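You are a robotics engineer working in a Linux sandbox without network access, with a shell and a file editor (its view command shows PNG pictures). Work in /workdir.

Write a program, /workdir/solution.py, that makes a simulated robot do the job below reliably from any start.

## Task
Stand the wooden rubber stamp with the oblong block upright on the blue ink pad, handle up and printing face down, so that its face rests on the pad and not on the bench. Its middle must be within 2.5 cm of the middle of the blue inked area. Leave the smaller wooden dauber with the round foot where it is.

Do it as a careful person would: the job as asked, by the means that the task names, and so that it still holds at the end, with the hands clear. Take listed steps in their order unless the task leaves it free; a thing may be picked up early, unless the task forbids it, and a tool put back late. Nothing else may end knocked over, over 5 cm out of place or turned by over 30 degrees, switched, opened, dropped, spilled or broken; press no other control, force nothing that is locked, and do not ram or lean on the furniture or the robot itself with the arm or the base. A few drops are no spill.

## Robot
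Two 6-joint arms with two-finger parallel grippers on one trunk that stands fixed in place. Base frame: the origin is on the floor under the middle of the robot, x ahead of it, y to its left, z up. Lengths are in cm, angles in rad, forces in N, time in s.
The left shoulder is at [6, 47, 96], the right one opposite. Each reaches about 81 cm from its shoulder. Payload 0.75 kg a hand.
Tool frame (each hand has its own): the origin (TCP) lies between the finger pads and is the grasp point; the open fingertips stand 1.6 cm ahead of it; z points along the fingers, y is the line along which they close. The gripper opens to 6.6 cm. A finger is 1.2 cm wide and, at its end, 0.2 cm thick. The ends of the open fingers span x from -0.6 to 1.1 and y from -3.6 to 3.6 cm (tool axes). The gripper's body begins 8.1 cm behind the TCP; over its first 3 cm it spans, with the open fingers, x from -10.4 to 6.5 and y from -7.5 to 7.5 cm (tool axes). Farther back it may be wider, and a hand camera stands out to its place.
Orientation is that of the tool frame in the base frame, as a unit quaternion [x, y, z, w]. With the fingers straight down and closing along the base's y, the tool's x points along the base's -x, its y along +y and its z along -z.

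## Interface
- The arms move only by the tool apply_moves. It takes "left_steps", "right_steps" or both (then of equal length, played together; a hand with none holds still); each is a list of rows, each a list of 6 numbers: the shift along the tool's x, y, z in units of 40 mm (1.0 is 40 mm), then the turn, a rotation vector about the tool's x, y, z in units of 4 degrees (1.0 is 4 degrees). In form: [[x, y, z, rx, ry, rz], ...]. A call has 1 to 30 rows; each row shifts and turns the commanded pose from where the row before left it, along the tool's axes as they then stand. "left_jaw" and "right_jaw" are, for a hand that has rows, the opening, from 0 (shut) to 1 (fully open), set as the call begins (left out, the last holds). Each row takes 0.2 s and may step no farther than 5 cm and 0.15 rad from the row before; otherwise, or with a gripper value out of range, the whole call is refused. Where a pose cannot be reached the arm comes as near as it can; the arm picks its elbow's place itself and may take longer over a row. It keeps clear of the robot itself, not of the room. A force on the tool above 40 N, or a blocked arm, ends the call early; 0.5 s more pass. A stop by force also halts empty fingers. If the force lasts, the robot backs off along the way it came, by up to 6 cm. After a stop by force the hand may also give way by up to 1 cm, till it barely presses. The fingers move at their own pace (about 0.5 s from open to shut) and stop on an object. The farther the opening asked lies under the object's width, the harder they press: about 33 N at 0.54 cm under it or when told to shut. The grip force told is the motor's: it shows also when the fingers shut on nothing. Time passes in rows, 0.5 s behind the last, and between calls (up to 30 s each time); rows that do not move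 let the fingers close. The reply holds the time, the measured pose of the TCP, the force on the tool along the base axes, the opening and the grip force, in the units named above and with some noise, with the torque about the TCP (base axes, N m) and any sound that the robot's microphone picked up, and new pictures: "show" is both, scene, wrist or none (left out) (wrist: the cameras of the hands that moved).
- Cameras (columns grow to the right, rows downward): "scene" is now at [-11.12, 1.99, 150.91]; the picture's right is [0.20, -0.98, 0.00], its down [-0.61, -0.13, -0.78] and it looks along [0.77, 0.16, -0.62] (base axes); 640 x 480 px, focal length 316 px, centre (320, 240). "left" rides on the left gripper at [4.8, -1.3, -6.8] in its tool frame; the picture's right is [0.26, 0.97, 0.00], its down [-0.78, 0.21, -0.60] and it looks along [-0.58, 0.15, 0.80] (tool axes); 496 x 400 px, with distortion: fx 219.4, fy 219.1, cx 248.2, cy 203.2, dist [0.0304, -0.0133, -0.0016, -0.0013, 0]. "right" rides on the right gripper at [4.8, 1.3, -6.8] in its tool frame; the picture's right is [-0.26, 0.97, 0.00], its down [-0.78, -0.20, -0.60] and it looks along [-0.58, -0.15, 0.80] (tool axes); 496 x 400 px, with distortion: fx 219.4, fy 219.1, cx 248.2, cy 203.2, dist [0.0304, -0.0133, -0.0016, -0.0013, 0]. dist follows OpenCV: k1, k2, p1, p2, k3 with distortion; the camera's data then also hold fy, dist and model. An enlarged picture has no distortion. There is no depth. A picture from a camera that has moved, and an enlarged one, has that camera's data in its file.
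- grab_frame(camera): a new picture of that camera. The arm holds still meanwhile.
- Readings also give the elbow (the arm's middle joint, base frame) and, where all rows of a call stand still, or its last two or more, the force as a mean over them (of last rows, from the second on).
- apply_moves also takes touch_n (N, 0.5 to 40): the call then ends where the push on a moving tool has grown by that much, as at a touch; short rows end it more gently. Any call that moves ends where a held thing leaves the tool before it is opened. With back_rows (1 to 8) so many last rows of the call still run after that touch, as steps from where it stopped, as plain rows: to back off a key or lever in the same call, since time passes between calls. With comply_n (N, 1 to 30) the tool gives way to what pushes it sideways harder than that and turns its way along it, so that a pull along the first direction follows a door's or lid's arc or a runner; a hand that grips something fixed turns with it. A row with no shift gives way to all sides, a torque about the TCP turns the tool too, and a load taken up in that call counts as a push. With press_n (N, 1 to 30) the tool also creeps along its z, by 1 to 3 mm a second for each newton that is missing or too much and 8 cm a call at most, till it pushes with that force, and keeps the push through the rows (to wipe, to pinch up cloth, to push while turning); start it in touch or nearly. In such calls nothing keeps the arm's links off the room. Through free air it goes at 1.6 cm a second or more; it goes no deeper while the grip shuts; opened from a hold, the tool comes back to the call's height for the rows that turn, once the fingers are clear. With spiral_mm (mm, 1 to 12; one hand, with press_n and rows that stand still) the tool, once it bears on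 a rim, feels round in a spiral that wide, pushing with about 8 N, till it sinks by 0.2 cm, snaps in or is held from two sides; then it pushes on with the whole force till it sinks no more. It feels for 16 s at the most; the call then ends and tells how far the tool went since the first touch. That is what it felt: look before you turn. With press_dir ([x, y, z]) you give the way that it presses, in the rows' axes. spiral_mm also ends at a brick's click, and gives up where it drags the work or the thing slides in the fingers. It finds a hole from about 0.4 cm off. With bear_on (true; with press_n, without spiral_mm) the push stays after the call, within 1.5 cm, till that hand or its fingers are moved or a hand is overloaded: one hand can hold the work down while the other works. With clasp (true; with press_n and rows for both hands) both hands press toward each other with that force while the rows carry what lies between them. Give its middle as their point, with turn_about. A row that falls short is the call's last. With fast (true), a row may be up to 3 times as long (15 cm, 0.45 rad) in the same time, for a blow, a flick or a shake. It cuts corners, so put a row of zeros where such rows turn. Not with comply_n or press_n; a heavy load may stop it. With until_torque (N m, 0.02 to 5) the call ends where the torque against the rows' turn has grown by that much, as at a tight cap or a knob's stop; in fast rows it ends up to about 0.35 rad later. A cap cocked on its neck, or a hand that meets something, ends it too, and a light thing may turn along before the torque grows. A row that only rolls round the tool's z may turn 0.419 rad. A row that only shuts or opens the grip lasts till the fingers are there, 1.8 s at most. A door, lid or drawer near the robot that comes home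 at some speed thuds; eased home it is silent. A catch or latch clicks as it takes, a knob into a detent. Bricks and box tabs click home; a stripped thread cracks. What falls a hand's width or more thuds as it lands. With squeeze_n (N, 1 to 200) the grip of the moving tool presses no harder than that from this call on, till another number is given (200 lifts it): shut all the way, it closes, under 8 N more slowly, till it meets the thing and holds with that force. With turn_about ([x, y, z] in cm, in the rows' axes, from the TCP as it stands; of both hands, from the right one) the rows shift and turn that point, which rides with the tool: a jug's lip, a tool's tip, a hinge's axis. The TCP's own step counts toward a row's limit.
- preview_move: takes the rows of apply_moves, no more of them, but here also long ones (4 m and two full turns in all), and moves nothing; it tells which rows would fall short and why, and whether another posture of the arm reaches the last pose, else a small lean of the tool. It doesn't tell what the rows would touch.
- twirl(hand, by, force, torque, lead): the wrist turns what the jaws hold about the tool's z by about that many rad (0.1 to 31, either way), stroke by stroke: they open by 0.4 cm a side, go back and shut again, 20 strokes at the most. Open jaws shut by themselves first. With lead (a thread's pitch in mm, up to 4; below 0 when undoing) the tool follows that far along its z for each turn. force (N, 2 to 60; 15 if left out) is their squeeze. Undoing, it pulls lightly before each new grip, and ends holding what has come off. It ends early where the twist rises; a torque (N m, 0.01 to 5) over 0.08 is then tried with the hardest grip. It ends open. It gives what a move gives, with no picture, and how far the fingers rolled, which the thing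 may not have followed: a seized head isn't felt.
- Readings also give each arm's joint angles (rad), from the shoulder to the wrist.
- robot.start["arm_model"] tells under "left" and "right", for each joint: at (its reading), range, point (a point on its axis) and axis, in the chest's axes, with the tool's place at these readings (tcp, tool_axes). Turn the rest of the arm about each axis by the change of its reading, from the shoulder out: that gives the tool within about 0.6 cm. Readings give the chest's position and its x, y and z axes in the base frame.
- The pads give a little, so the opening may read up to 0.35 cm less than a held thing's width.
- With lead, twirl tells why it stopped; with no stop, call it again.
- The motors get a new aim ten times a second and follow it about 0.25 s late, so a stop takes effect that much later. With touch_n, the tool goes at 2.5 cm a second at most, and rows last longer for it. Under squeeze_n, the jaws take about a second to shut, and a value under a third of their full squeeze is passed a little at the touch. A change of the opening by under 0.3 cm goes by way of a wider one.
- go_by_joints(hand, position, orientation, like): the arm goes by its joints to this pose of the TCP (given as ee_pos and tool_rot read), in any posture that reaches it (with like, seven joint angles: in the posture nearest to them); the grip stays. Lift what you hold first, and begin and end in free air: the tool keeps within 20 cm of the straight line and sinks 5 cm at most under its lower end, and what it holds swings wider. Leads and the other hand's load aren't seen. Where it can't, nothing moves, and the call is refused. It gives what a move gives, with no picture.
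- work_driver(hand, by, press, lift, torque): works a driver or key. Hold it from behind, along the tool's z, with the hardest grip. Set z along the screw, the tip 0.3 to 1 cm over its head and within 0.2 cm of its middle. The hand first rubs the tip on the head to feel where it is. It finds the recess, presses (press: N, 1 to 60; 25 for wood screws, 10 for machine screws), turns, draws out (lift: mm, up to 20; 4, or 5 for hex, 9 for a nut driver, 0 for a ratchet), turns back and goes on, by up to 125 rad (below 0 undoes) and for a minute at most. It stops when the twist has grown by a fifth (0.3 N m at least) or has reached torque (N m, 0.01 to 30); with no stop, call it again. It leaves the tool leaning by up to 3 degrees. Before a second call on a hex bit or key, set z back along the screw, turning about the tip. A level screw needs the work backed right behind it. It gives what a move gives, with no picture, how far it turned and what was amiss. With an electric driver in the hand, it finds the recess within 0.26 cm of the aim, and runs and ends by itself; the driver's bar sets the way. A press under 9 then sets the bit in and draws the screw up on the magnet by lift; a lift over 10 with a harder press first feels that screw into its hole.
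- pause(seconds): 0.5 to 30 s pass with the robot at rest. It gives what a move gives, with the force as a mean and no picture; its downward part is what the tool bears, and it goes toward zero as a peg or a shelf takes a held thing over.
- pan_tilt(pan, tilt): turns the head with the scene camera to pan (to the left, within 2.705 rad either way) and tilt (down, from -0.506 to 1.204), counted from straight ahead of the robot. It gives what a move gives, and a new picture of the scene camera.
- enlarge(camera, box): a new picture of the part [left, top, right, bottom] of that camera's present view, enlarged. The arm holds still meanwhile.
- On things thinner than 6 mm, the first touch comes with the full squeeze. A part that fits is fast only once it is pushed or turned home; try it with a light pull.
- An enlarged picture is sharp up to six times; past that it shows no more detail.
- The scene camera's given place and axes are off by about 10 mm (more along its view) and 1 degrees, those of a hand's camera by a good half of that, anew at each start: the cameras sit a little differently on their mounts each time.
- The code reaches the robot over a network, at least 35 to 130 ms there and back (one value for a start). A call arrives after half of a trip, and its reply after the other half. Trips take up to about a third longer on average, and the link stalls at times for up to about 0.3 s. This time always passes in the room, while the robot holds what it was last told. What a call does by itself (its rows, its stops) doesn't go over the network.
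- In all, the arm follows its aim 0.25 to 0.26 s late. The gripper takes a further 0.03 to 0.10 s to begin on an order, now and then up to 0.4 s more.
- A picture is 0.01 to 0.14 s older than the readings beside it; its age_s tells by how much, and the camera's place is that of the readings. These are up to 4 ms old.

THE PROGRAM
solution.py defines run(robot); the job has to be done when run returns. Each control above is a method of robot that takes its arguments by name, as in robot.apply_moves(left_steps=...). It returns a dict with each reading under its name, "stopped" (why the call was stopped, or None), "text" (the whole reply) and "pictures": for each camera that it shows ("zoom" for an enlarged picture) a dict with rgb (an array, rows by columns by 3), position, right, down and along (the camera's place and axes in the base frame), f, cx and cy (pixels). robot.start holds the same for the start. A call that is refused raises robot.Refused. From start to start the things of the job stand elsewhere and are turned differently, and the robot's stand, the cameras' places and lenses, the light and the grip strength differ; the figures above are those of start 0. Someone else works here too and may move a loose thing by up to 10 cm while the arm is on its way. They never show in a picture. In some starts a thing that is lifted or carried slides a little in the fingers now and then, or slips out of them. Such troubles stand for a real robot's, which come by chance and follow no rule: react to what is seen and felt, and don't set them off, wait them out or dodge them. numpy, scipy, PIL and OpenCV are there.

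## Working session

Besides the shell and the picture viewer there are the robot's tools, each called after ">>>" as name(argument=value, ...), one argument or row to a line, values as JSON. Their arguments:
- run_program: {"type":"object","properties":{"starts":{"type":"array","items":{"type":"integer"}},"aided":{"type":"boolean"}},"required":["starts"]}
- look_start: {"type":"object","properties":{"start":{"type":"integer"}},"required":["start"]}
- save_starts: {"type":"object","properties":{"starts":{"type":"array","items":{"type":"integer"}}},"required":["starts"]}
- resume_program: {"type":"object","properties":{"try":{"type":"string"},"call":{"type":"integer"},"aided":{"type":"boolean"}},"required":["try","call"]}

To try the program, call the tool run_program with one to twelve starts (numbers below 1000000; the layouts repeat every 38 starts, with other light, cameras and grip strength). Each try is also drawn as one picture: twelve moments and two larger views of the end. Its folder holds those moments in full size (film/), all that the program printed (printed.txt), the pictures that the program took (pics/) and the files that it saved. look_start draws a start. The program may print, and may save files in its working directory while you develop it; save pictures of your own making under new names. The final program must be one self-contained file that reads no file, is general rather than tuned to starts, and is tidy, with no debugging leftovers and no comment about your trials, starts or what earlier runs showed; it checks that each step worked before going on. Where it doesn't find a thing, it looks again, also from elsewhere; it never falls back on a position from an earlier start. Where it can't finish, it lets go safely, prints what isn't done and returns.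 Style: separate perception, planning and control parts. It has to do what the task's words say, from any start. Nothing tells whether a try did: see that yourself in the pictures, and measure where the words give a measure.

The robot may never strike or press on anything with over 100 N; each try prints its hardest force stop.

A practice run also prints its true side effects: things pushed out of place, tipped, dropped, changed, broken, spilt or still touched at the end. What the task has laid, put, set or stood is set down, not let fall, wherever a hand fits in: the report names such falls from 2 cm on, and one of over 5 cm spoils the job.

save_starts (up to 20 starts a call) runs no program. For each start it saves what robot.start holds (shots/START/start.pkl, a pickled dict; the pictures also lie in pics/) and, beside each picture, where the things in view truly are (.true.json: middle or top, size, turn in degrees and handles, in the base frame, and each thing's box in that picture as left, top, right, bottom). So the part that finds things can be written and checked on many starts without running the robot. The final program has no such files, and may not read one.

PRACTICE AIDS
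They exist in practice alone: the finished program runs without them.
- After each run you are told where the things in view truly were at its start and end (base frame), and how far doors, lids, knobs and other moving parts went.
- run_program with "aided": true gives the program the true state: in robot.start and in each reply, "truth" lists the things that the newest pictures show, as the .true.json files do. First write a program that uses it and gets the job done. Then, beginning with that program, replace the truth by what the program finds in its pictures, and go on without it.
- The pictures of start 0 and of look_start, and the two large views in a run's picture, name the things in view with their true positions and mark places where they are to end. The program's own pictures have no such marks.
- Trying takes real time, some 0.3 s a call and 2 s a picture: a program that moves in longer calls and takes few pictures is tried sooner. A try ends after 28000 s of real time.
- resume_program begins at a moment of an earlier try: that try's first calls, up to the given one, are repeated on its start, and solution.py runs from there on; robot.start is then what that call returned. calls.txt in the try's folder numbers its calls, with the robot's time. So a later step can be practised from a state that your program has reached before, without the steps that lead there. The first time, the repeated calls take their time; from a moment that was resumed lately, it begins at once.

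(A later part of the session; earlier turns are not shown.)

```bash
cd /workdir && ls -la . src tmp runs | head -120 && cat src/1_geometry.py
```

```text
.:
total 64
drwxr-xr-x  9 agent agent 4096 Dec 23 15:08 .
drwxr-xr-x 22 root  root  4096 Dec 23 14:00 ..
drwxr-xr-x  2 agent agent 4096 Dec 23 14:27 __pycache__
-rw-r--r--  1 agent agent 3074 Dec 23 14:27 devlib.py
-rw-r--r--  1 agent agent 1420 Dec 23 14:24 kin.py
-rw-r--r--  1 agent agent  672 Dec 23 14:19 mont.py
-rw-r--r--  1 agent agent 4459 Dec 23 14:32 per.py
drwxr-xr-x  2 agent agent 4096 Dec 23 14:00 pics
drwxr-xr-x 19 agent agent 4096 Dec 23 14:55 runs
drwxr-xr-x 42 agent agent 4096 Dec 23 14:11 shots
-rw-r--r--  1 agent agent  759 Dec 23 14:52 solution.py
drwxr-xr-x  2 agent agent 4096 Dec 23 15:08 src
drwxr-xr-x  3 agent agent 4096 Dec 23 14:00 start0
-rw-r--r--  1 agent agent  574 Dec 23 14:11 summ.py
drwxr-xr-x  2 agent agent 4096 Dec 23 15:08 tmp

runs:
total 76
drwxr-xr-x 19 agent agent 4096 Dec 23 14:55 .
drwxr-xr-x  9 agent agent 4096 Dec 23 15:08 ..
drwxr-xr-x  4 agent agent 4096 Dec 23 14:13 003_start0
drwxr-xr-x  4 agent agent 4096 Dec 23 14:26 004_start0
drwxr-xr-x  4 agent agent 4096 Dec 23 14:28 005_start0
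drwxr-xr-x  4 agent agent 4096 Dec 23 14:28 005_start20
drwxr-xr-x  4 agent agent 4096 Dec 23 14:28 005_start6
drwxr-xr-x  4 agent agent 4096 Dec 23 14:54 006_start1
drwxr-xr-x  4 agent agent 4096 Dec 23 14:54 006_start11
drwxr-xr-x  4 agent agent 4096 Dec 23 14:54 006_start13
drwxr-xr-x  4 agent agent 4096 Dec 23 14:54 006_start14
drwxr-xr-x  4 agent agent 4096 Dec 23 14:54 006_start16
drwxr-xr-x  4 agent agent 4096 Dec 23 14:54 006_start18
drwxr-xr-x  4 agent agent 4096 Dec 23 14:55 006_start24
drwxr-xr-x  4 agent agent 4096 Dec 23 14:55 006_start25
drwxr-xr-x  4 agent agent 4096 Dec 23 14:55 006_start27
drwxr-xr-x  4 agent agent 4096 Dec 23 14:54 006_start34
drwxr-xr-x  4 agent agent 4096 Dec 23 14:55 006_start5
drwxr-xr-x  4 agent agent 4096 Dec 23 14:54 006_start7

src:
total 36
drwxr-xr-x 2 agent agent  4096 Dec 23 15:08 .
drwxr-xr-x 9 agent agent  4096 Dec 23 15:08 ..
-rw-r--r-- 1 agent agent  5458 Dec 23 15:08 1_geometry.py
-rw-r--r-- 1 agent agent 19577 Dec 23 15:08 2_perception.py

tmp:
total 36800
drwxr-xr-x 2 agent agent    4096 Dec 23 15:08 .
drwxr-xr-x 9 agent agent    4096 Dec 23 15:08 ..
-rw-r--r-- 1 agent agent 1201018 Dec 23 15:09 a.png
-rw-r--r-- 1 agent agent 1604004 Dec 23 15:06 b.png
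-rw-r--r-- 1 agent agent 4646317 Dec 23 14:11 crops.png
-rw-r--r-- 1 agent agent    1197 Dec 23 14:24 feas.py
-rw-r--r-- 1 agent agent 2989214 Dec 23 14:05 m0.png
-rw-r--r-- 1 agent agent 3037261 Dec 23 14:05 m12.png
-rw-r--r-- 1 agent agent  988175 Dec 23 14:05 m18.png
-rw-r--r-- 1 agent agent 2927784 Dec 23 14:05 m6.png
-rw-r--r-- 1 agent agent  237533 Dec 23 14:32 o00.png
-rw-r--r-- 1 agent agent  236393 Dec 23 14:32 o01.png
-rw-r--r-- 1 agent agent  266522 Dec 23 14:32 o02.png
-rw-r--r-- 1 agent agent  265782 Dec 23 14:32 o03.png
-rw-r--r-- 1 agent agent  387817 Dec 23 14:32 o04.png
-rw-r--r-- 1 agent agent  377476 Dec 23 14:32 o05.png
-rw-r--r-- 1 agent agent  433030 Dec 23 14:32 o06.png
-rw-r--r-- 1 agent agent  432790 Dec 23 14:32 o07.png
-rw-r--r-- 1 agent agent  225169 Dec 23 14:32 o08.png
-rw-r--r-- 1 agent agent  430293 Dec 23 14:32 o09.png
-rw-r--r-- 1 agent agent  427821 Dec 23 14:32 o10.png
-rw-r--r-- 1 agent agent  204781 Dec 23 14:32 o11.png
-rw-r--r-- 1 agent agent  205142 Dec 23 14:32 o12.png
-rw-r--r-- 1 agent agent  199658 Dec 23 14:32 o13.png
-rw-r--r-- 1 agent agent  199683 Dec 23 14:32 o14.png
-rw-r--r-- 1 agent agent  406314 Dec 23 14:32 o15.png
-rw-r--r-- 1 agent agent  204519 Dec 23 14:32 o16.png
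-rw-r--r-- 1 agent agent  204971 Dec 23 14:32 o17.png
-rw-r--r-- 1 agent agent  410745 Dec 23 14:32 o18.png
-rw-r--r-- 1 agent agent  204008 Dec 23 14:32 o19.png
-rw-r--r-- 1 agent agent  407193 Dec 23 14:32 o20.png
-rw-r--r-- 1 agent agent  213045 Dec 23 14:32 o21.png
-rw-r--r-- 1 agent agent  219314 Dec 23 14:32 o22.png
-rw-r--r-- 1 agent agent  218295 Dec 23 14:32 o23.png
-rw-r--r-- 1 agent agent  403310 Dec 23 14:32 o24.png
-rw-r--r-- 1 agent agent  243905 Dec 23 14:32 o25.png
-rw-r--r-- 1 agent agent  243299 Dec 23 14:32 o26.png
-rw-r--r-- 1 agent agent  253947 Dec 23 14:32 o27.png
-rw-r--r-- 1 agent agent  252627 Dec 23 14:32 o28.png
-rw-r--r-- 1 agent agent  379829 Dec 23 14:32 o29.png
-rw-r--r-- 1 agent agent  377971 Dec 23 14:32 o30.png
-rw-r--r-- 1 agent agent  379371 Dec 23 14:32 o31.png
-rw-r--r-- 1 agent agent  377212 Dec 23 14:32 o32.png
-rw-r--r-- 1 agent agent  417827 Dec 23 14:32 o33.png
-rw-r--r-- 1 agent agent  417667 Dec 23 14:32 o34.png
-rw-r--r-- 1 agent agent  229753 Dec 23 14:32 o35.png
-rw-r--r-- 1 agent agent  219967 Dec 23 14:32 o36.png
-rw-r--r-- 1 agent agent  210668 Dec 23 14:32 o37.png
-rw-r--r-- 1 agent agent  394265 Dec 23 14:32 o38.png
-rw-r--r-- 1 agent agent  390938 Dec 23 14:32 o39.png
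-rw-r--r-- 1 agent agent  210125 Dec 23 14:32 o40.png
-rw-r--r-- 1 agent agent  392937 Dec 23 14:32 o41.png
-rw-r--r-- 1 agent agent  390585 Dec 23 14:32 o42.png
-rw-r--r-- 1 agent agent  408278 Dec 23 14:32 o43.png
-rw-r--r-- 1 agent agent  405585 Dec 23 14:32 o44.png
-rw-r--r-- 1 agent agent  237033 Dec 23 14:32 o45.png
-rw-r--r-- 1 agent agent  235760 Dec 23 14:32 o46.png
-rw-r--r-- 1 agent agent  240089 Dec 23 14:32 o47.png
-rw-r--r-- 1 agent agent  238553 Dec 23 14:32 o48.png
-rw-r--r-- 1 agent agent  404368 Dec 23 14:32 o49.png
-rw-r--r-- 1 agent agent  400012 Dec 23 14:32 o50.png
-rw-r--r-- 1 agent agent  235834 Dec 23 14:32 o51.png
-rw-r--r-- 1 agent agent  234052 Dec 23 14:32 o52.png
-rw-r--r-- 1 agent agent  406107 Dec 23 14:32 o53.png
-rw-r--r-- 1 agent agent  401437 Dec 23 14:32 o54.png
-rw-r--r-- 1 agent agent  229023 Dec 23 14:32 o55.png
-rw-r--r-- 1 agent agent  400510 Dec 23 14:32 o56.png
-rw-r--r-- 1 agent agent  395393 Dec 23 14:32 o57.png
-rw-r--r-- 1 agent agent  227657 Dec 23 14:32 o58.png
-rw-r--r-- 1 agent agent  233539 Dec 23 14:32 o59.png
-rw-r--r-- 1 agent agent  232032 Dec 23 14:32 o60.png
"""Stand the rubber stamp upright on the blue ink pad.

Perception fits outline models of the stamp, the ink and the fingers to the pictures.
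Planning picks the cheapest chain of pick-and-place legs that the arms can reach.
Control carries out one leg by sight; then the bench is looked at anew.
Lengths are in cm, angles in rad, poses are 4 x 4 matrices.
"""
from dataclasses import dataclass

import cv2
import numpy as np
from numpy.linalg import inv, norm
from scipy import ndimage
from scipy.optimize import least_squares
from scipy.spatial.transform import Rotation

# ======================================================================================
# Geometry and the shapes of things
# ======================================================================================

X, Y, Z = np.eye(3)
DEG = np.pi / 180
SIDES = {"left": 1, "right": -1}


def turn(rotvec):
    return Rotation.from_rotvec(rotvec).as_matrix()


def rotvec_of(rotation):
    return Rotation.from_matrix(rotation).as_rotvec()


def pose(rotation=np.eye(3), position=(0, 0, 0)):
    out = np.eye(4)
    out[:3, :3], out[:3, 3] = rotation, position
    return out


def shifted(frame, shift):
    return pose(frame[:3, :3], frame[:3, 3] + shift)


def nudged(frame, shift, rotvec, pivot):
    """The frame turned about the pivot and then shifted."""
    rotation = turn(rotvec)
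    return pose(rotation, pivot - rotation @ pivot + shift) @ frame


def between(start, end, share):
    rotvec = rotvec_of(end[:3, :3] @ start[:3, :3].T)
    return nudged(start, (end[:3, 3] - start[:3, 3]) * share, rotvec * share, start[:3, 3])


def waypoints(start, end, step, swing):
    """Poses on the straight way to the end, at most a step and a swing apart."""
    change = inv(start) @ end
    count = int(max(norm(change[:3, 3]) / step, norm(rotvec_of(change[:3, :3])) / swing)) + 1
    return [between(start, end, (k + 1) / count) for k in range(count)]


def placed(frame, points):
    return np.asarray(points) @ frame[:3, :3].T + frame[:3, 3]


def heading(vector):
    return np.arctan2(vector[1], vector[0])


def lean(frame):
    """Angle between the frame's z and the vertical."""
    return np.arccos(np.clip(frame[2, 2], -1, 1))


def hand_rotation(azimuth, dip):
    """Fingers toward the azimuth and dipping down, jaws level, hand camera underneath."""
    return turn(Z * azimuth) @ turn(Y * (np.pi / 2 + dip))


def box(xs, ys, zs):
    return np.array([[x, y, z] for x in xs for y in ys for z in zs], float)


def lathed(profile):
    angles = np.arange(24) * np.pi / 12
    return np.array([[r * np.cos(a), r * np.sin(a), z] for z, r in profile for a in angles])


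def rounded_slab(length, width, corner, levels):
    """Points of a slab with round corners; levels are pairs of height and inset."""
    return np.array([[sx * (length / 2 - corner + (corner - inset) * np.cos(a)),
                      sy * (width / 2 - corner + (corner - inset) * np.sin(a)), z]
                     for z, inset in levels for sx in (-1, 1) for sy in (-1, 1)
                     for a in np.linspace(0, np.pi / 2, 4)])


@dataclass
class Shape:
    """Convex parts of one colour, and patches (points, outward normal) of another."""
    parts: list
    patches: tuple = ()

    @property
    def points(self):
        return np.vstack(self.parts)


# Stamp frame: origin in the middle of the printing face, x along the block, z up the handle.
KNOB = np.array([0, 0, 6.15])
KNOB_RADIUS = 1.55
STAMP_MIDDLE = np.array([0, 0, 3.9])
RUBBER = box((-2.95, 2.95), (-1.45, 1.45), (0, 0.4))
BLOCK = rounded_slab(6.2, 3.2, 0.4, [(0.4, 0.15), (0.55, 0), (1.65, 0), (1.8, 0.15)])
NECK = lathed([(1.8, 0.85), (3.7, 0.68)])
HEAD = lathed([(3.7, 0.68), (5.5, 1.4), (6.1, 1.56), (6.8, 1.42), (7.4, 0.85), (7.8, 0.02)])
STAMP = Shape([BLOCK, NECK, HEAD],
              ((box((-2.4, 2.4), (1.6,), (0.65, 1.55)), Y),
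               (box((-2.4, 2.4), (-1.6,), (0.65, 1.55)), -Y), (RUBBER, -Z)))
STAMP_POINTS = np.vstack([STAMP.points, RUBBER])
UPRIGHT = np.eye(3)
ON_SIDE = turn(X * -89.5 * DEG)
ON_END = turn(X * -109 * DEG) @ turn(Z * np.pi / 2)

# Pad frame: origin in the middle of the ink's surface, x along it, y toward the open lid.
INK_HALF = np.array([4.8, 2.9])
INK = Shape([rounded_slab(*2 * INK_HALF, 0.15, [(0, 0)])])
CASE_HALF = np.array([5.5, 3.6])
INK_HEIGHT, RIM_HEIGHT, LID_HEIGHT = 1.4, 1.6, 0.45
ROUGH_BENCH_HEIGHT = 85.0
CLUTTER_HEIGHT = 3.3

FULL_OPENING = 6.6


def finger_parts(opening, whole=False):
    """Convex parts of both fingers in the tool frame: their ends, or all of them."""
    tip = box((-0.28, 0.72), (0, 0.16), (1.6,))
    waist = box((-1.3, 1.36), (0.27, 1.38), (-1.4,))
    knuckle = box((-2.0, 1.8), (0.4, 2.1), (-3.2,))
    root = box((-2.7, 3.0), (0.4, 2.4), (-4.3, -5.5))
    pairs = [(tip, waist), (waist, knuckle), (knuckle, root)] if whole else [(tip, waist)]
    return [(np.vstack(pair) + Y * opening / 2) * (1, sign, 1) for sign in (-1, 1) for pair in pairs]


def body_points(side):
    """Outermost points of the gripper's rail, bracket and camera in the tool frame."""
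    lens = -1.4 * SIDES[side] + np.array([-1.0, 1.0])
    return np.vstack([box((-3.3, 2.2), np.linspace(-7.5, 7.5, 7), (-7.2,)),
                      box((3.0,), np.linspace(-7.5, 7.5, 5), (-9.5,)),
                      box((-10.2,), (-2.2, 2.2), (-8.6,)), box((-11.0,), (-2.2, 2.2), (-11.0,)),
                      box((6.5,), lens, (-7.8,)), box((5.6,), lens, (-6.6,))])
```

```bash
cd /workdir && cat src/2_perception.py
```

```text
# ======================================================================================
# Perception
# ======================================================================================

def disk(radius):
    return cv2.getStructuringElement(cv2.MORPH_ELLIPSE, (2 * int(radius) + 1,) * 2)


def grown(mask, radius):
    return cv2.dilate(mask.astype(np.uint8), disk(radius)) > 0


def shrunk(mask, radius):
    return ~grown(~mask, radius)


def blobs(mask, least=1):
    """The connected regions of a mask with at least so many pixels, largest first."""
    _, labels, stats, _ = cv2.connectedComponentsWithStats(mask.astype(np.uint8))
    areas = stats[1:, cv2.CC_STAT_AREA]
    return [labels == k + 1 for k in np.argsort(-areas) if areas[k] >= least]


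def centroid(mask):
    return np.argwhere(mask).mean(axis=0)[::-1]


def border(mask):
    contours, _ = cv2.findContours(mask.astype(np.uint8), cv2.RETR_LIST, cv2.CHAIN_APPROX_NONE)
    return np.vstack([c[:, 0] for c in contours]) if contours else np.zeros((0, 2), int)


def camera_pose(picture):
    axes = np.array([picture["right"], picture["down"], picture["along"]]).T
    return pose(turn(rotvec_of(axes)), picture["position"])


class Lens:
    """The pinhole geometry of a picture, taken from a pose."""

    def __init__(self, picture, frame):
        self.frame = frame
        self.size = np.array(picture["rgb"].shape[1::-1])
        self.focal = np.array([picture["f"], picture.get("fy", picture["f"])])
        self.centre = np.array([picture["cx"], picture["cy"]]) - 0.5

    def depth(self, point):
        return (point - self.frame[:3, 3]) @ self.frame[:3, 2]

    def pixels_per_cm(self, point):
        return self.focal[0] / max(self.depth(point), 1.0)

    def project(self, points):
        local = (points - self.frame[:3, 3]) @ self.frame[:3, :3]
        return local[..., :2] / np.maximum(local[..., 2:], 0.5) * self.focal + self.centre

    def ray(self, pixel):
        return self.frame[:3, :3] @ np.append((pixel - self.centre) / self.focal, 1)

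    def on_level(self, pixel, height):
        ray = self.ray(pixel)
        return self.frame[:3, 3] + ray * (height - self.frame[2, 3]) / min(ray[2], -1e-3)


class View(Lens):
    """A picture, freed of distortion and colour cast, with the pixels known to be hidden."""

    def __init__(self, picture, frame):
        super().__init__(picture, frame)
        image = np.asarray(picture["rgb"], np.float32)
        if picture.get("dist") is not None:
            matrix = np.vstack([np.c_[np.diag(self.focal), self.centre], Z])
            maps = cv2.initUndistortRectifyMap(matrix, np.array(picture["dist"], float), None, matrix,
                                               tuple(map(int, self.size)), cv2.CV_32FC1)
            image = cv2.remap(image, *maps, cv2.INTER_LINEAR, borderMode=cv2.BORDER_REPLICATE)
        self.image = cv2.GaussianBlur(image, (0, 0), 0.9)
        self.hidden = np.zeros(image.shape[:2], bool)

    def colour_cast(self):
        """The colour of the brighter half of the picture, which is taken to be grey."""
        grey = self.image.mean(axis=2)
        bright = grey >= max(np.median(grey), 1)
        return np.median(self.image[bright] / grey[bright][:, None], axis=0)

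    def wood(self):
        red, green, blue = np.log(self.image + 6).transpose(2, 0, 1)
        warm = red - blue
        mask = (warm > 0.25) & (red - green > 0.25 * warm) & (green - blue > 0.2 * warm)
        mask = shrunk(grown(mask, 1), 1)
        glints = ndimage.binary_fill_holes(mask)
        return grown(shrunk(glints & ~self.hidden, 1), 1)

    def ink(self):
        red, green, blue = np.log(self.image + 6).transpose(2, 0, 1)
        excess = self.image[..., 2] - self.image[..., 0]
        mask = (blue - red > 0.35) & (blue - green > 0.2) & (excess > 0.45 * cv2.dilate(excess, disk(3)))
        return grown(shrunk(mask & ~self.hidden, 1), 1)

    def cover(self, parts, frame):
        """The pixels that convex parts cover when they stand at the frame."""
        mask = np.zeros(self.hidden.shape, np.uint8)
        for part in parts:
            corners = np.round(self.project(placed(frame, part)) * 8).astype(np.int32)
            cv2.fillConvexPoly(mask, cv2.convexHull(corners), 1, shift=3)
        return mask > 0

    def hide(self, parts, frame, margin):
        scale = self.pixels_per_cm(frame[:3, 3])
        self.hidden |= grown(self.cover(parts, frame), min(margin * scale + 1, 30))

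    def outline(self, mask):
        """Border pixels of the mask that are the thing's own edge."""
        usable = ~grown(self.hidden, 3)
        usable[:3] = usable[-3:] = usable[:, :3] = usable[:, -3:] = False
        pixels = border(mask)
        pixels = pixels[usable[pixels[:, 1], pixels[:, 0]]]
        return pixels[::max(1, len(pixels) // 200)].astype(float)

    def facing_patches(self, shape, frame):
        eye = placed(inv(frame), self.frame[:3, 3])
        return [points for points, normal in shape.patches if (eye - points[0]) @ normal > 0]

    def gaps(self, shape, frame, pixels):
        """Signed distances of border pixels from the outline of the shape at the frame."""
        def outside(part):
            corners = self.project(placed(frame, part))
            hull = corners[cv2.convexHull(corners.astype(np.float32), returnPoints=False)[:, 0]]
            edges = np.roll(hull, -1, axis=0) - hull
            normals = edges[:, ::-1] * (1, -1) / (norm(edges, axis=1)[:, None] + 1e-9)
            return (pixels @ normals.T - (normals * hull).sum(axis=1)).max(axis=1)

        gaps = np.min([outside(part) for part in shape.parts], axis=0) + 0.5
        for patch in self.facing_patches(shape, frame):
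            other = 0.5 - outside(patch)
            gaps = np.where(np.abs(other) < -gaps, other, gaps)
        return gaps

    def match(self, shape, frame, mask):
        """Overlap (0 to 1) between the mask and what should be seen of the shape."""
        judged = ~self.hidden & ~self.cover(self.facing_patches(shape, frame), frame)
        model = self.cover(shape.parts, frame)
        return (model & mask & judged).sum() / max(((model | mask) & judged).sum(), 1)


@dataclass
class Sighting:
    frame: np.ndarray
    match: float


def best(sightings):
    return max(sightings, key=lambda s: s.match, default=Sighting(np.eye(4), 0.0))


def fit_outline(view, shape, pixels, guess, spread, pivot, start=None, softness=(0.4, 0.05)):
    """The pose at which the shape's outline runs through the pixels.

    The spread tells how far it may plausibly shift and turn (about the pivot) from the guess.
    """
    change = np.zeros(6) if start is None else np.r_[start, 0, 0, 0]
    for soft in softness:
        scale = max(soft * view.pixels_per_cm(guess[:3, 3]), 1.0)

        def residuals(x):
            gaps = view.gaps(shape, nudged(guess, x[:3], x[3:], pivot), pixels) / scale
            robust = np.sign(gaps) * np.sqrt(np.log1p(gaps ** 2) * 60 / len(pixels))
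            return np.r_[robust, x / spread]

        def jacobian(x):
            here = residuals(x)
            return np.array([residuals(x + step) - here for step in np.eye(6) * 1e-4]).T / 1e-4

        change = least_squares(residuals, change, jacobian, method="lm", x_scale=[1, 1, 1, 0.2, 0.2, 0.2],
                               ftol=1e-4, max_nfev=40).x
    return nudged(guess, change[:3], change[3:], pivot)


def fit_mask(view, shape, mask, guess, spread, **options):
    pixels = view.outline(mask)
    if len(pixels) < 25:
        return Sighting(guess, 0.0)
    options.setdefault("pivot", placed(guess, shape.points.mean(axis=0)))
    frame = fit_outline(view, shape, pixels, guess, np.array(spread), **options)
    return Sighting(frame, view.match(shape, frame, mask))


def resting(rotation, spot, height):
    """The stamp so turned, with its middle over the spot and its lowest point at the height."""
    position = np.append(spot[:2] - (rotation @ STAMP_MIDDLE)[:2], height - (STAMP_POINTS @ rotation[2]).min())
    return pose(rotation, position)


def lying_yaw(stamp):
    return heading(stamp[:3, 2]) - np.pi / 2


def nearest_rest(stamp):
    """The way of resting on a flat top that is nearest to the stamp's pose, and its yaw."""
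    if lean(stamp) < 40 * DEG:
        return UPRIGHT, heading(stamp[:3, 0])
    return (ON_END if abs(stamp[2, 0]) > 0.8 else ON_SIDE), lying_yaw(stamp)


def pad_relief(pad, points, margin=0.0):
    """Height of the ink pad over the bench under each point."""
    local = (points[..., :2] - pad[:2, 3]) @ pad[:2, :2]

    def within(half, offset=0.0):
        return (np.abs(local - (0, offset)) < half).all(axis=-1)

    return np.select([within(INK_HALF + 0.4 - margin), within(CASE_HALF + margin),
                      within(CASE_HALF + margin, 2 * CASE_HALF[1])], [INK_HEIGHT, RIM_HEIGHT, LID_HEIGHT])


def candidate_spots(view, mask, height, least, most):
    """Where on the near bench the mask has regions of a fitting size (cm^2), largest first."""
    spots = []
    for blob in blobs(grown(mask, 1), 25):
        spot = view.on_level(centroid(blob), height)
        if least < blob.sum() / view.pixels_per_cm(spot) ** 2 < most and 30 < spot[0] < 88 and abs(spot[1]) < 70:
            spots.append(spot)
    return spots[:3]


def region_near(view, mask, spot, join):
    """The region of the mask around the spot; pieces up to join cm apart belong together."""
    scale = view.pixels_per_cm(spot)
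    regions = [blob & mask for blob in blobs(grown(mask, join * scale / 2))]
    regions = [region for region in regions if region.sum() > 2 * scale ** 2]
    return min(regions, key=lambda region: norm(centroid(region) - view.project(spot)), default=None)


def slid_onto(view, shape, guess, mask, height):
    """The guess, slid along the bench till its silhouette is centred on the mask."""
    model = view.cover(shape.parts, guess) & ~view.hidden
    if model.any():
        guess = shifted(guess, view.on_level(centroid(mask), height) - view.on_level(centroid(model), height))
    return Sighting(guess, view.match(shape, guess, mask))


def locate_pad(view, spot):
    """The pose of the ink near the spot; its apparent size tells the height of the bench."""
    for blob in blobs(grown(view.wood(), 0.5 * view.pixels_per_cm(spot)), 1500):
        view.hidden |= ndimage.binary_fill_holes(blob)
    mask = region_near(view, view.ink(), spot, join=4.0)
    if mask is None:
        return best([])
    guesses = [slid_onto(view, INK, pose(turn(Z * yaw), spot), mask, spot[2])
               for yaw in np.arange(0, 180, 15) * DEG]
    guesses.sort(key=lambda guess: -guess.match)
    seen = best(fit_mask(view, INK, mask, guess.frame, (3, 3, 2, 0.01, 0.01, 0.3)) for guess in guesses[:3])
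    lid = [box((-4.5, 4.5), (4.5, 10.0), (-1.0,))]

    def lid_brightness(frame):
        pixels = view.image[view.cover(lid, frame) & ~view.hidden].mean(axis=1)
        return np.percentile(pixels, 80) if len(pixels) else np.inf

    ways = [pose(turn(Z * (heading(seen.frame[:3, 0]) + flip)), seen.frame[:3, 3]) for flip in (0, np.pi)]
    return Sighting(min(ways, key=lid_brightness), seen.match)


def locate_stamp(view, spot, pad):
    """The pose of the stamp near the spot, however it rests on the bench or the pad."""
    mask = region_near(view, view.wood(), spot, join=0.6)
    if mask is None:
        return best([])
    level = pad[2, 3] - INK_HEIGHT
    height = level + float(pad_relief(pad, spot))
    fits = []
    for rest, span, tries in ((ON_SIDE, 360, 2), (ON_END, 360, 1), (UPRIGHT, 180, 2)):
        guesses = [slid_onto(view, STAMP, resting(turn(Z * yaw) @ rest, spot, height), mask, height + 2)
                   for yaw in np.arange(0, span, 15) * DEG]
        guesses.sort(key=lambda guess: -guess.match)
        fits += [fit_mask(view, STAMP, mask, guess.frame, (3, 3, 1, 0.15, 0.15, 0.4)) for guess in guesses[:tries]]
    seen = best(fits)
    return Sighting(grounded(seen.frame, view.frame[:3, 3], pad), seen.match)


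def grounded(stamp, eye, pad):
    """The stamp, slid along the line of sight till it rests on the bench or the pad."""
    middle = placed(stamp, STAMP_MIDDLE)
    rest, yaw = nearest_rest(stamp)
    flat = turn(Z * yaw) @ rest
    stamp = min((stamp, stamp @ pose(turn(Z * np.pi))), key=lambda s: norm(s[:3, :3] - flat))
    error = rotvec_of(flat @ stamp[:3, :3].T)
    if norm(error) < 8 * DEG and not pad_relief(pad, placed(stamp, STAMP_POINTS), -0.5).any():
        stamp = nudged(stamp, 0, error, middle)
    ray = (middle - eye) / norm(middle - eye)
    slides = np.arange(-4, 4, 0.05)
    points = placed(stamp, STAMP_POINTS) + slides[:, None, None] * ray
    air = (points[..., 2] - pad_relief(pad, points, -0.2)).min(axis=1) - (pad[2, 3] - INK_HEIGHT)
    return shifted(stamp, slides[np.argmin(np.abs(air) + 0.15 * np.abs(slides))] * ray)


def track(view, shape, mask, guess, shift, swing):
    """The pose of a thing that is expected at the guess, give or take a shift and a swing."""
    middle = placed(guess, shape.points.mean(axis=0))
    scale = view.pixels_per_cm(middle)
    model = view.cover(shape.parts, guess) & ~view.hidden
    nearby = ndimage.distance_transform_edt(~model) < (0.5 + shift) * scale
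    regions = [blob for blob in blobs(mask, 0.15 * scale ** 2) if (blob & nearby).any()]
    if not regions or not model.any():
        return Sighting(guess, 0.0)
    mask = np.any(regions, axis=0)
    offset = (view.ray(centroid(mask)) - view.ray(centroid(model))) * view.depth(middle)
    spread = (shift,) * 3 + (swing,) * 3
    return best(fit_mask(view, shape, mask, guess, spread, start=start) for start in (np.zeros(3), offset))


def track_held(view, tool, held, pinch):
    """The stamp's pose in the tool frame; it may have slid, or swung about the pinched point."""
    mask = view.wood()
    guess = tool @ held
    pivot = placed(guess, pinch)
    seen = track(view, STAMP, mask, guess, 0.6, 0.12)
    if seen.match < 0.9:
        swung = [nudged(guess, 0, tool[:3, 1] * angle * DEG, pivot) for angle in (-75, -50, -25, 25, 50, 75)]
        other = best(track(view, STAMP, mask, frame, 0.8, 0.2) for frame in swung)
        seen = other if other.match > seen.match + 0.02 else seen
    return Sighting(inv(tool) @ seen.frame, seen.match)


def calibrate_mount(views):
    """A hand camera's true pose in the tool frame, from the open fingers; None if unclear.

    The views are given in the tool frame. What is dark in all of them is finger.
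    """
    view = views[0]
    grey = np.max([v.image.mean(axis=2) for v in views], axis=0)
    dark = np.percentile(grey[130:280], 75) / 3
    high, low = cv2.dilate(grey, disk(3)), cv2.erode(grey, disk(3))
    mask = (grey < dark) | ((low < dark) & (grey < (high + low) / 2))
    mask[:100] = mask[320:] = False
    fingers = sorted(blobs(mask, 2000)[:2], key=lambda blob: centroid(blob)[0])
    if len(fingers) < 2:
        return None
    ends = []
    for finger, sign in zip(fingers, (-1, 1)):
        pixels = border(finger).astype(np.float32)
        tip, root = view.project(np.array([[0, sign * 3.3, 1.6], [0, sign * 4.0, -1.0]]))
        pixels = pixels[norm(pixels - pixels[np.argmax(pixels @ (tip - root))], axis=1) < 60]
        hull = cv2.convexHull(pixels)
        ends += [p for p in pixels[::2] if cv2.pointPolygonTest(hull, tuple(map(float, p)), True) < 3]
    shape, ends = Shape(finger_parts(FULL_OPENING)), np.array(ends, float)
    seen = fit_outline(view, shape, ends, np.eye(4), np.repeat([0.6, 0.008], 3), view.frame[:3, 3],
                       softness=(0.6, 0.12, 0.03))
    clear = len(ends) > 80 and np.abs(view.gaps(shape, seen, ends)).mean() < 0.5
    return inv(seen) @ view.frame if clear else None


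class BenchMap:
    """What stands on the bench, as a grid of heights, and where its top is bare."""
    CELL = 0.25
    CORNER = np.array([30.0, -55.0])
    CELLS = (260, 460)

    def __init__(self, view, pad, stamp):
        self.level = pad[2, 3] - INK_HEIGHT
        flat = np.moveaxis(np.indices(self.CELLS), 0, -1) * self.CELL + self.CORNER
        grid = np.dstack([flat, np.full(self.CELLS, self.level)])
        pixels = view.project(grid).astype(np.float32)

        def from_above(image):
            return cv2.remap(image.astype(np.float32), pixels, None, cv2.INTER_LINEAR)

        in_view = from_above(np.ones(view.hidden.shape)) > 0.99
        case = box((-CASE_HALF[0], CASE_HALF[0]), (-CASE_HALF[1], 3 * CASE_HALF[1]), (-INK_HEIGHT, 0.2))
        known = view.cover([case], pad) | view.cover([STAMP_POINTS], stamp)
        known = grown(from_above(known) > 0.5, 4)
        bare, top = self._bare_top(np.log(from_above(view.image) + 10), in_view)
        clutter = self._clutter(top & in_view & ~bare & ~known)
        relief = np.maximum(pad_relief(pad, grid, 0.5), CLUTTER_HEIGHT * grown(clutter, 2))
        self.heights = (self.level + relief).astype(np.float32)
        self.wide_heights = cv2.dilate(self.heights, disk(8))
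        self.room = ndimage.distance_transform_edt(top & in_view & (relief == 0)) * self.CELL
        self.inland = ndimage.distance_transform_edt(top) * self.CELL

    def _bare_top(self, colour, in_view):
        """The cells that have the bench's own colour, and those behind its front edge."""
        smooth = cv2.morphologyEx(colour, cv2.MORPH_GRADIENT, disk(1)).max(axis=2) < 0.12
        plain = blobs(shrunk(smooth & in_view, 4))
        rows, columns = np.indices(self.CELLS)
        u, v = rows / self.CELLS[0], columns / self.CELLS[1]
        terms = np.dstack([np.ones(self.CELLS), u, v, v * v])
        bare = plain[0]
        for _ in range(3):
            off = colour - terms @ np.linalg.lstsq(terms[bare], colour[bare], rcond=None)[0]
            alike = (np.abs(off.mean(axis=2)) < 0.16) & (np.ptp(off, axis=2) < 0.12) & in_view
            bare = np.any([plain[0]] + [p for p in plain[1:4] if p.sum() > 6000 and alike[p].mean() > 0.5], axis=0)
        across = np.flatnonzero(bare.any(axis=0))
        first = bare.argmax(axis=0)[across] - 5
        along_edge = first < np.percentile(first, 20) + 10
        top = rows >= np.polyval(np.polyfit(across[along_edge], first[along_edge], 1), columns)
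        return alike & top, top

    def _clutter(self, foreign):
        """Footprints of other things. A top may look like the bench, so none is shallower than wide."""
        clutter = np.zeros(self.CELLS, bool)
        for blob in blobs(grown(shrunk(foreign, 3), 3), 200):
            front = np.flatnonzero(blob.any(axis=1))[0]
            face = blob[front:front + 14].any(axis=0)
            clutter |= blob
            clutter[front:front + face.sum(), face] = True
        return clutter

    def at(self, layer, points):
        cells = np.rint((points[..., :2] - self.CORNER) / self.CELL).astype(int)
        cells = np.clip(cells, 0, np.array(self.CELLS) - 1)
        return layer[cells[..., 0], cells[..., 1]]


@dataclass
class Scene:
    pad: np.ndarray
    stamp: np.ndarray
    bench: BenchMap

    @property
    def offset(self):
        """How far the stamp's middle is from the middle of the ink."""
        return norm(placed(self.stamp, STAMP_MIDDLE)[:2] - self.pad[:2, 3])

    @property
    def overhang(self):
        """How far the printing face reaches beyond the ink."""
        return (np.abs(placed(inv(self.pad) @ self.stamp, RUBBER)[:, :2]) - INK_HALF).max()

    @property
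    def standing(self):
        return lean(self.stamp) < 12 * DEG and self.offset < 2.0

    @property
    def done(self):
        return self.standing and self.overhang < 0.2
```

```bash
cd /workdir && cat kin.py devlib.py tmp/t6.py solution.py mont.py
```

```text
import numpy as np
from scipy.spatial.transform import Rotation as Rot, Slerp
def rot(axis,a): return Rot.from_rotvec(np.asarray(axis,float)*a).as_matrix()
X,Y,Z=np.eye(3)
def pose(R,p):
    T=np.eye(4);T[:3,:3]=R;T[:3,3]=p;return T
UP=np.hypot(5.955,30);BEND=np.arctan2(5.955,30);FORE=30.;HAND=20.
LO=np.array([-3.05433,-1.81514,0.03491,-3.05433,-1.8326,-3.05433]);HI=np.array([3.05433,1.22173,3.10669,3.05433,2.19911,3.05433])
SH={'left':np.array([6,47,96.]),'right':np.array([6,-47,96.])}
def canon(side,q):
    q=np.array(q)[[0,1,3,4,5,6]]
    return q*[-1,1,1,-1,1,-1] if side=='left' else q
def fk(side,q):
    A=rot(Z,q[0]); e=SH[side]+A@rot(Y,q[1]+BEND)@Z*UP
    F=A@rot(Y,q[1]+q[2]-np.pi/2); w=e+F[:,0]*FORE
    R=F@rot(X,q[3])@rot(Y,q[4])@rot(X,q[5])@rot(Y,np.pi/2)
    return pose(R,w+R[:,2]*HAND)
def ik(side,T):
    w=T[:3,3]-HAND*T[:3,2]-SH[side]; d=np.linalg.norm(w)
    if d>UP+FORE: return None
    q1=np.arctan2(w[1],w[0]); r=np.hypot(w[0],w[1])
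    b=np.arccos((d*d-UP*UP-FORE*FORE)/(2*UP*FORE))
    a=np.arctan2(r,w[2])-np.arctan2(FORE*np.sin(b),UP+FORE*np.cos(b))
    q2=a-BEND;q3=b+BEND
    M=(rot(Z,q1)@rot(Y,q2+q3-np.pi/2)).T@T[:3,:3]@rot(Y,-np.pi/2)
    q5=np.arccos(np.clip(M[0,0],-1,1));q4=np.arctan2(M[1,0],-M[2,0]);q6=np.arctan2(M[0,1],M[0,2])
    return np.array([q1,q2,q3,q4,q5,q6])
def hand(az,el,roll=0):
    return rot(Z,np.radians(az))@rot(Y,np.radians(90+el))@rot(Z,np.radians(roll))
from kin import *
import pickle
np.set_printoptions(precision=2,suppress=True,linewidth=170)
class Arm:
    def __init__(s,robot,side):
        s.r=robot;s.side=side;s.take(robot.start);s.cmd=s.T.copy()
    def take(s,rep):
        s.rep=rep;s.T=pose(Rot.from_quat(rep[s.side+'_tool_rot']).as_matrix(),rep[s.side+'_ee_pos']);s.q=canon(s.side,rep[s.side+'_joint angles'])
    def follow(s,Ts,jaw=None,show=None,tag='',**kw):
        rows=[]
        for T in Ts:
            D=np.linalg.inv(s.cmd)@T;rows.append([*(D[:3,3]/4),*(np.degrees(Rot.from_matrix(D[:3,:3]).as_rotvec())/4)]);s.cmd=T
        rows=np.array(rows).tolist()
        for k in range(0,len(rows),30):
            a={s.side+'_steps':rows[k:k+30],**kw}
            if jaw is not None:a[s.side+'_jaw']=jaw
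            if show and k+30>=len(rows):a['show']=show
            s.take(s.r.apply_moves(**a))
        r=s.rep
        qc=ik(s.side,s.cmd)
        print(tag,r['clock'],'p',s.T[:3,3],'err',s.T[:3,3]-s.cmd[:3,3],np.degrees(Rot.from_matrix(s.T[:3,:3]@s.cmd[:3,:3].T).as_rotvec()),'dq',None if qc is None else np.round((s.q-qc)*1000),'F',r[s.side+'_ft_force'],'w',r[s.side+'_gripper_width'],r[s.side+'_finger_force'],r['stopped'],[l for l in r['text'].split('\n') if not l.startswith(('left_','right_','left joints allow','right joints allow','chest','clock','head'))])
        return r
    def joint(s,T,**kw):
        a,b=ik(s.side,s.cmd),ik(s.side,T)
        n=int(max(np.abs(a-b).sum()/0.14,np.linalg.norm(T[:3,3]-s.cmd[:3,3])/3))+1
        return s.follow([fk(s.side,a+(b-a)*(k+1)/n) for k in range(n)]+[T],**kw)
    def line(s,T,step=1.0,**kw):
        A=s.cmd;v=Rot.from_matrix(T[:3,:3]@A[:3,:3].T).as_rotvec()
        n=int(max(np.linalg.norm(v)/0.1,np.linalg.norm(T[:3,3]-A[:3,3])/step))+1
        return s.follow([pose(rot(v,(k+1)/n)@A[:3,:3],A[:3,3]+(T[:3,3]-A[:3,3])*(k+1)/n) for k in range(n)]+[T],**kw)
    def shift(s,d,**kw):
        return s.line(pose(s.cmd[:3,:3],s.cmd[:3,3]+d),**kw)
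def zoom(robot,cam,Xw,half=53):
    R=np.array([cam['right'],cam['down'],cam['along']]);q=R@(np.array(Xw)-cam['position']);u,v=q[:2]/q[2]*cam['f']+[cam['cx'],cam['cy']]
    return robot.enlarge(camera='scene',box=[int(u-half),int(v-half*.75),int(u+half),int(v+half*.75)])
class Log:
    def __init__(s,robot):
        s._r=robot;s.start=robot.start;s.Refused=robot.Refused;s.log=[('start',{},robot.start)]
    def __getattr__(s,n):
        f=getattr(s._r,n)
        def g(**kw):
            r=f(**kw);s.log.append((n,kw,r));return r
        return g
    def save(s): pickle.dump(s.log,open('log.pkl','wb'))
def truth(r,name='rubber stamp'):
    return [t for t in r['truth'] if t['name']==name][0]
def tprint(A):
    t=truth(A.rep);k=np.array(t['handles'][0]);c=np.array(t['centre'])
    print('    truth',t['centre'],t['yaw'],t['tilt'],t['foot_top_z'],'knob in tool',A.T[:3,:3].T@(k-A.T[:3,3]),'axis',A.T[:3,:3].T@(k-c)/2.15)
def servo(A,T,n=3,**kw):
    for k in range(n):
        e=T[:3,3]-A.T[:3,3]
        if np.linalg.norm(e)<0.15:break
        A.line(pose(T[:3,:3],A.cmd[:3,3]+e),tag=' servo',**kw)
import pickle,glob,time,sys
exec(open('src/1_geometry.py').read()+open('src/2_perception.py').read())
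np.set_printoptions(precision=2,suppress=True,linewidth=170)
ims=[];maps=[];obs=[]
for d in sorted(glob.glob('runs/006_*')):
    log=pickle.load(open(d+'/log.pkl','rb'));t0=time.time()
    vs=[View(log[i][2]['pictures']['zoom'],camera_pose(log[i][2]['pictures']['zoom'])) for i in (-3,-2,-1)]
    cast=vs[0].colour_cast()
    for v in vs: v.image/=cast
    tr=log[-3][2]['truth'];ts=tr[0];tp=tr[1];tl=[t for t in tr if t['name']=='ink pad' and 'centre' in t]
    ps=candidate_spots(vs[0],vs[0].ink(),86.4,4,70);ss=candidate_spots(vs[0],vs[0].wood(),87,5,50)
    pad=locate_pad(vs[2],ps[0]);st=locate_stamp(vs[1],ss[0],pad.frame);e=pad.frame[:3,3]-tp['top']
    b=BenchMap(vs[0],pad.frame,st.frame)
    print(d[9:],len(ps),len(ss),'pad %.3f'%pad.match,e,'%.0f'%((heading(pad.frame[:3,0])/DEG-tp['yaw']+180)%360-180),'stamp %.3f'%st.match,placed(st.frame,STAMP_MIDDLE)-ts['centre']-e,placed(st.frame,KNOB)[2]-e[2]-ts['handles'][0][2],'yaw %.0f/%.0f tilt %.0f/%.0f roll %.0f'%(lying_yaw(st.frame)/DEG,ts['yaw'],lean(st.frame)/DEG,ts['tilt'],np.arcsin(st.frame[2,0])/DEG),'%.1fs'%(time.time()-t0))
    v=vs[1];m=region_near(v,v.wood(),ss[0],.6);obs.append((v,st.frame,v.outline(m)))
    im=np.clip(v.image[...,::-1],0,255).astype(np.uint8).copy()
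    for q in border(m): im[q[1],q[0]]=(0,0,255)
    for q in border(v.cover(STAMP.parts,st.frame)): im[q[1],q[0]]=(0,255,0)
    c=centroid(m).astype(int);ims.append(cv2.getRectSubPix(im,(230,260),tuple(map(float,c))))
    h=np.dstack([(b.heights-b.level)*70,np.minimum(b.room*20,255),(b.inland>0)*80])[::-1,::-1].astype(np.uint8);ims.append(cv2.resize(h,(400,260)))
cv2.imwrite('tmp/a.png',np.vstack([np.hstack(ims[k:k+6]) for k in range(0,24,6)]))
import sys; sys.path.insert(0,'/workdir')
from devlib import *
import io,contextlib
def run(robot):
    robot=Log(robot)
    try:
        with open('trace.txt','w') as f, contextlib.redirect_stdout(f): go(robot)
    finally: robot.save()
def go(robot):
    L=Arm(robot,'left');Rr=Arm(robot,'right')
    Rr.joint(pose(hand(35,78),[42,-32,110]),show='wrist')
    Rr.joint(pose(hand(15,70),[36,-46,110]),show='wrist')
    L.joint(pose(hand(-25,78),[42,32,110]),show='wrist')
    L.joint(pose(hand(-5,70),[36,46,110]),show='wrist')
    r=robot.pan_tilt(pan=0.05,tilt=0.75);cam=r['pictures']['scene']
    t=truth(r);pad=np.array(truth(r,'ink pad')['top'])
    robot.enlarge(camera='scene',box=[160,120,480,360])
    zoom(robot,cam,t['centre']);zoom(robot,cam,pad)
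import cv2,sys,numpy as np,os
out,cols,w=sys.argv[1],int(sys.argv[2]),int(sys.argv[3]); fs=sys.argv[4:]
h=int(w*0.8); ims=[]
for f in fs:
    im=cv2.imread(f); s=min(w/im.shape[1],h/im.shape[0]); im=cv2.resize(im,None,fx=s,fy=s,interpolation=cv2.INTER_AREA)
    c=np.zeros((h,w,3),np.uint8); c[:im.shape[0],:im.shape[1]]=im[:h,:w]
    p=f.split('/'); lab=(p[1].split('_')[-1]+' ' if p[0]=='runs' else '')+p[-1][:-4]
    cv2.putText(c,lab,(3,14),0,0.45,(0,0,0),3);cv2.putText(c,lab,(3,14),0,0.45,(0,255,255),1); ims.append(c)
while len(ims)%cols: ims.append(np.zeros((h,w,3),np.uint8))
cv2.imwrite(out,np.vstack([np.hstack(ims[k:k+cols]) for k in range(0,len(ims),cols)]))
```

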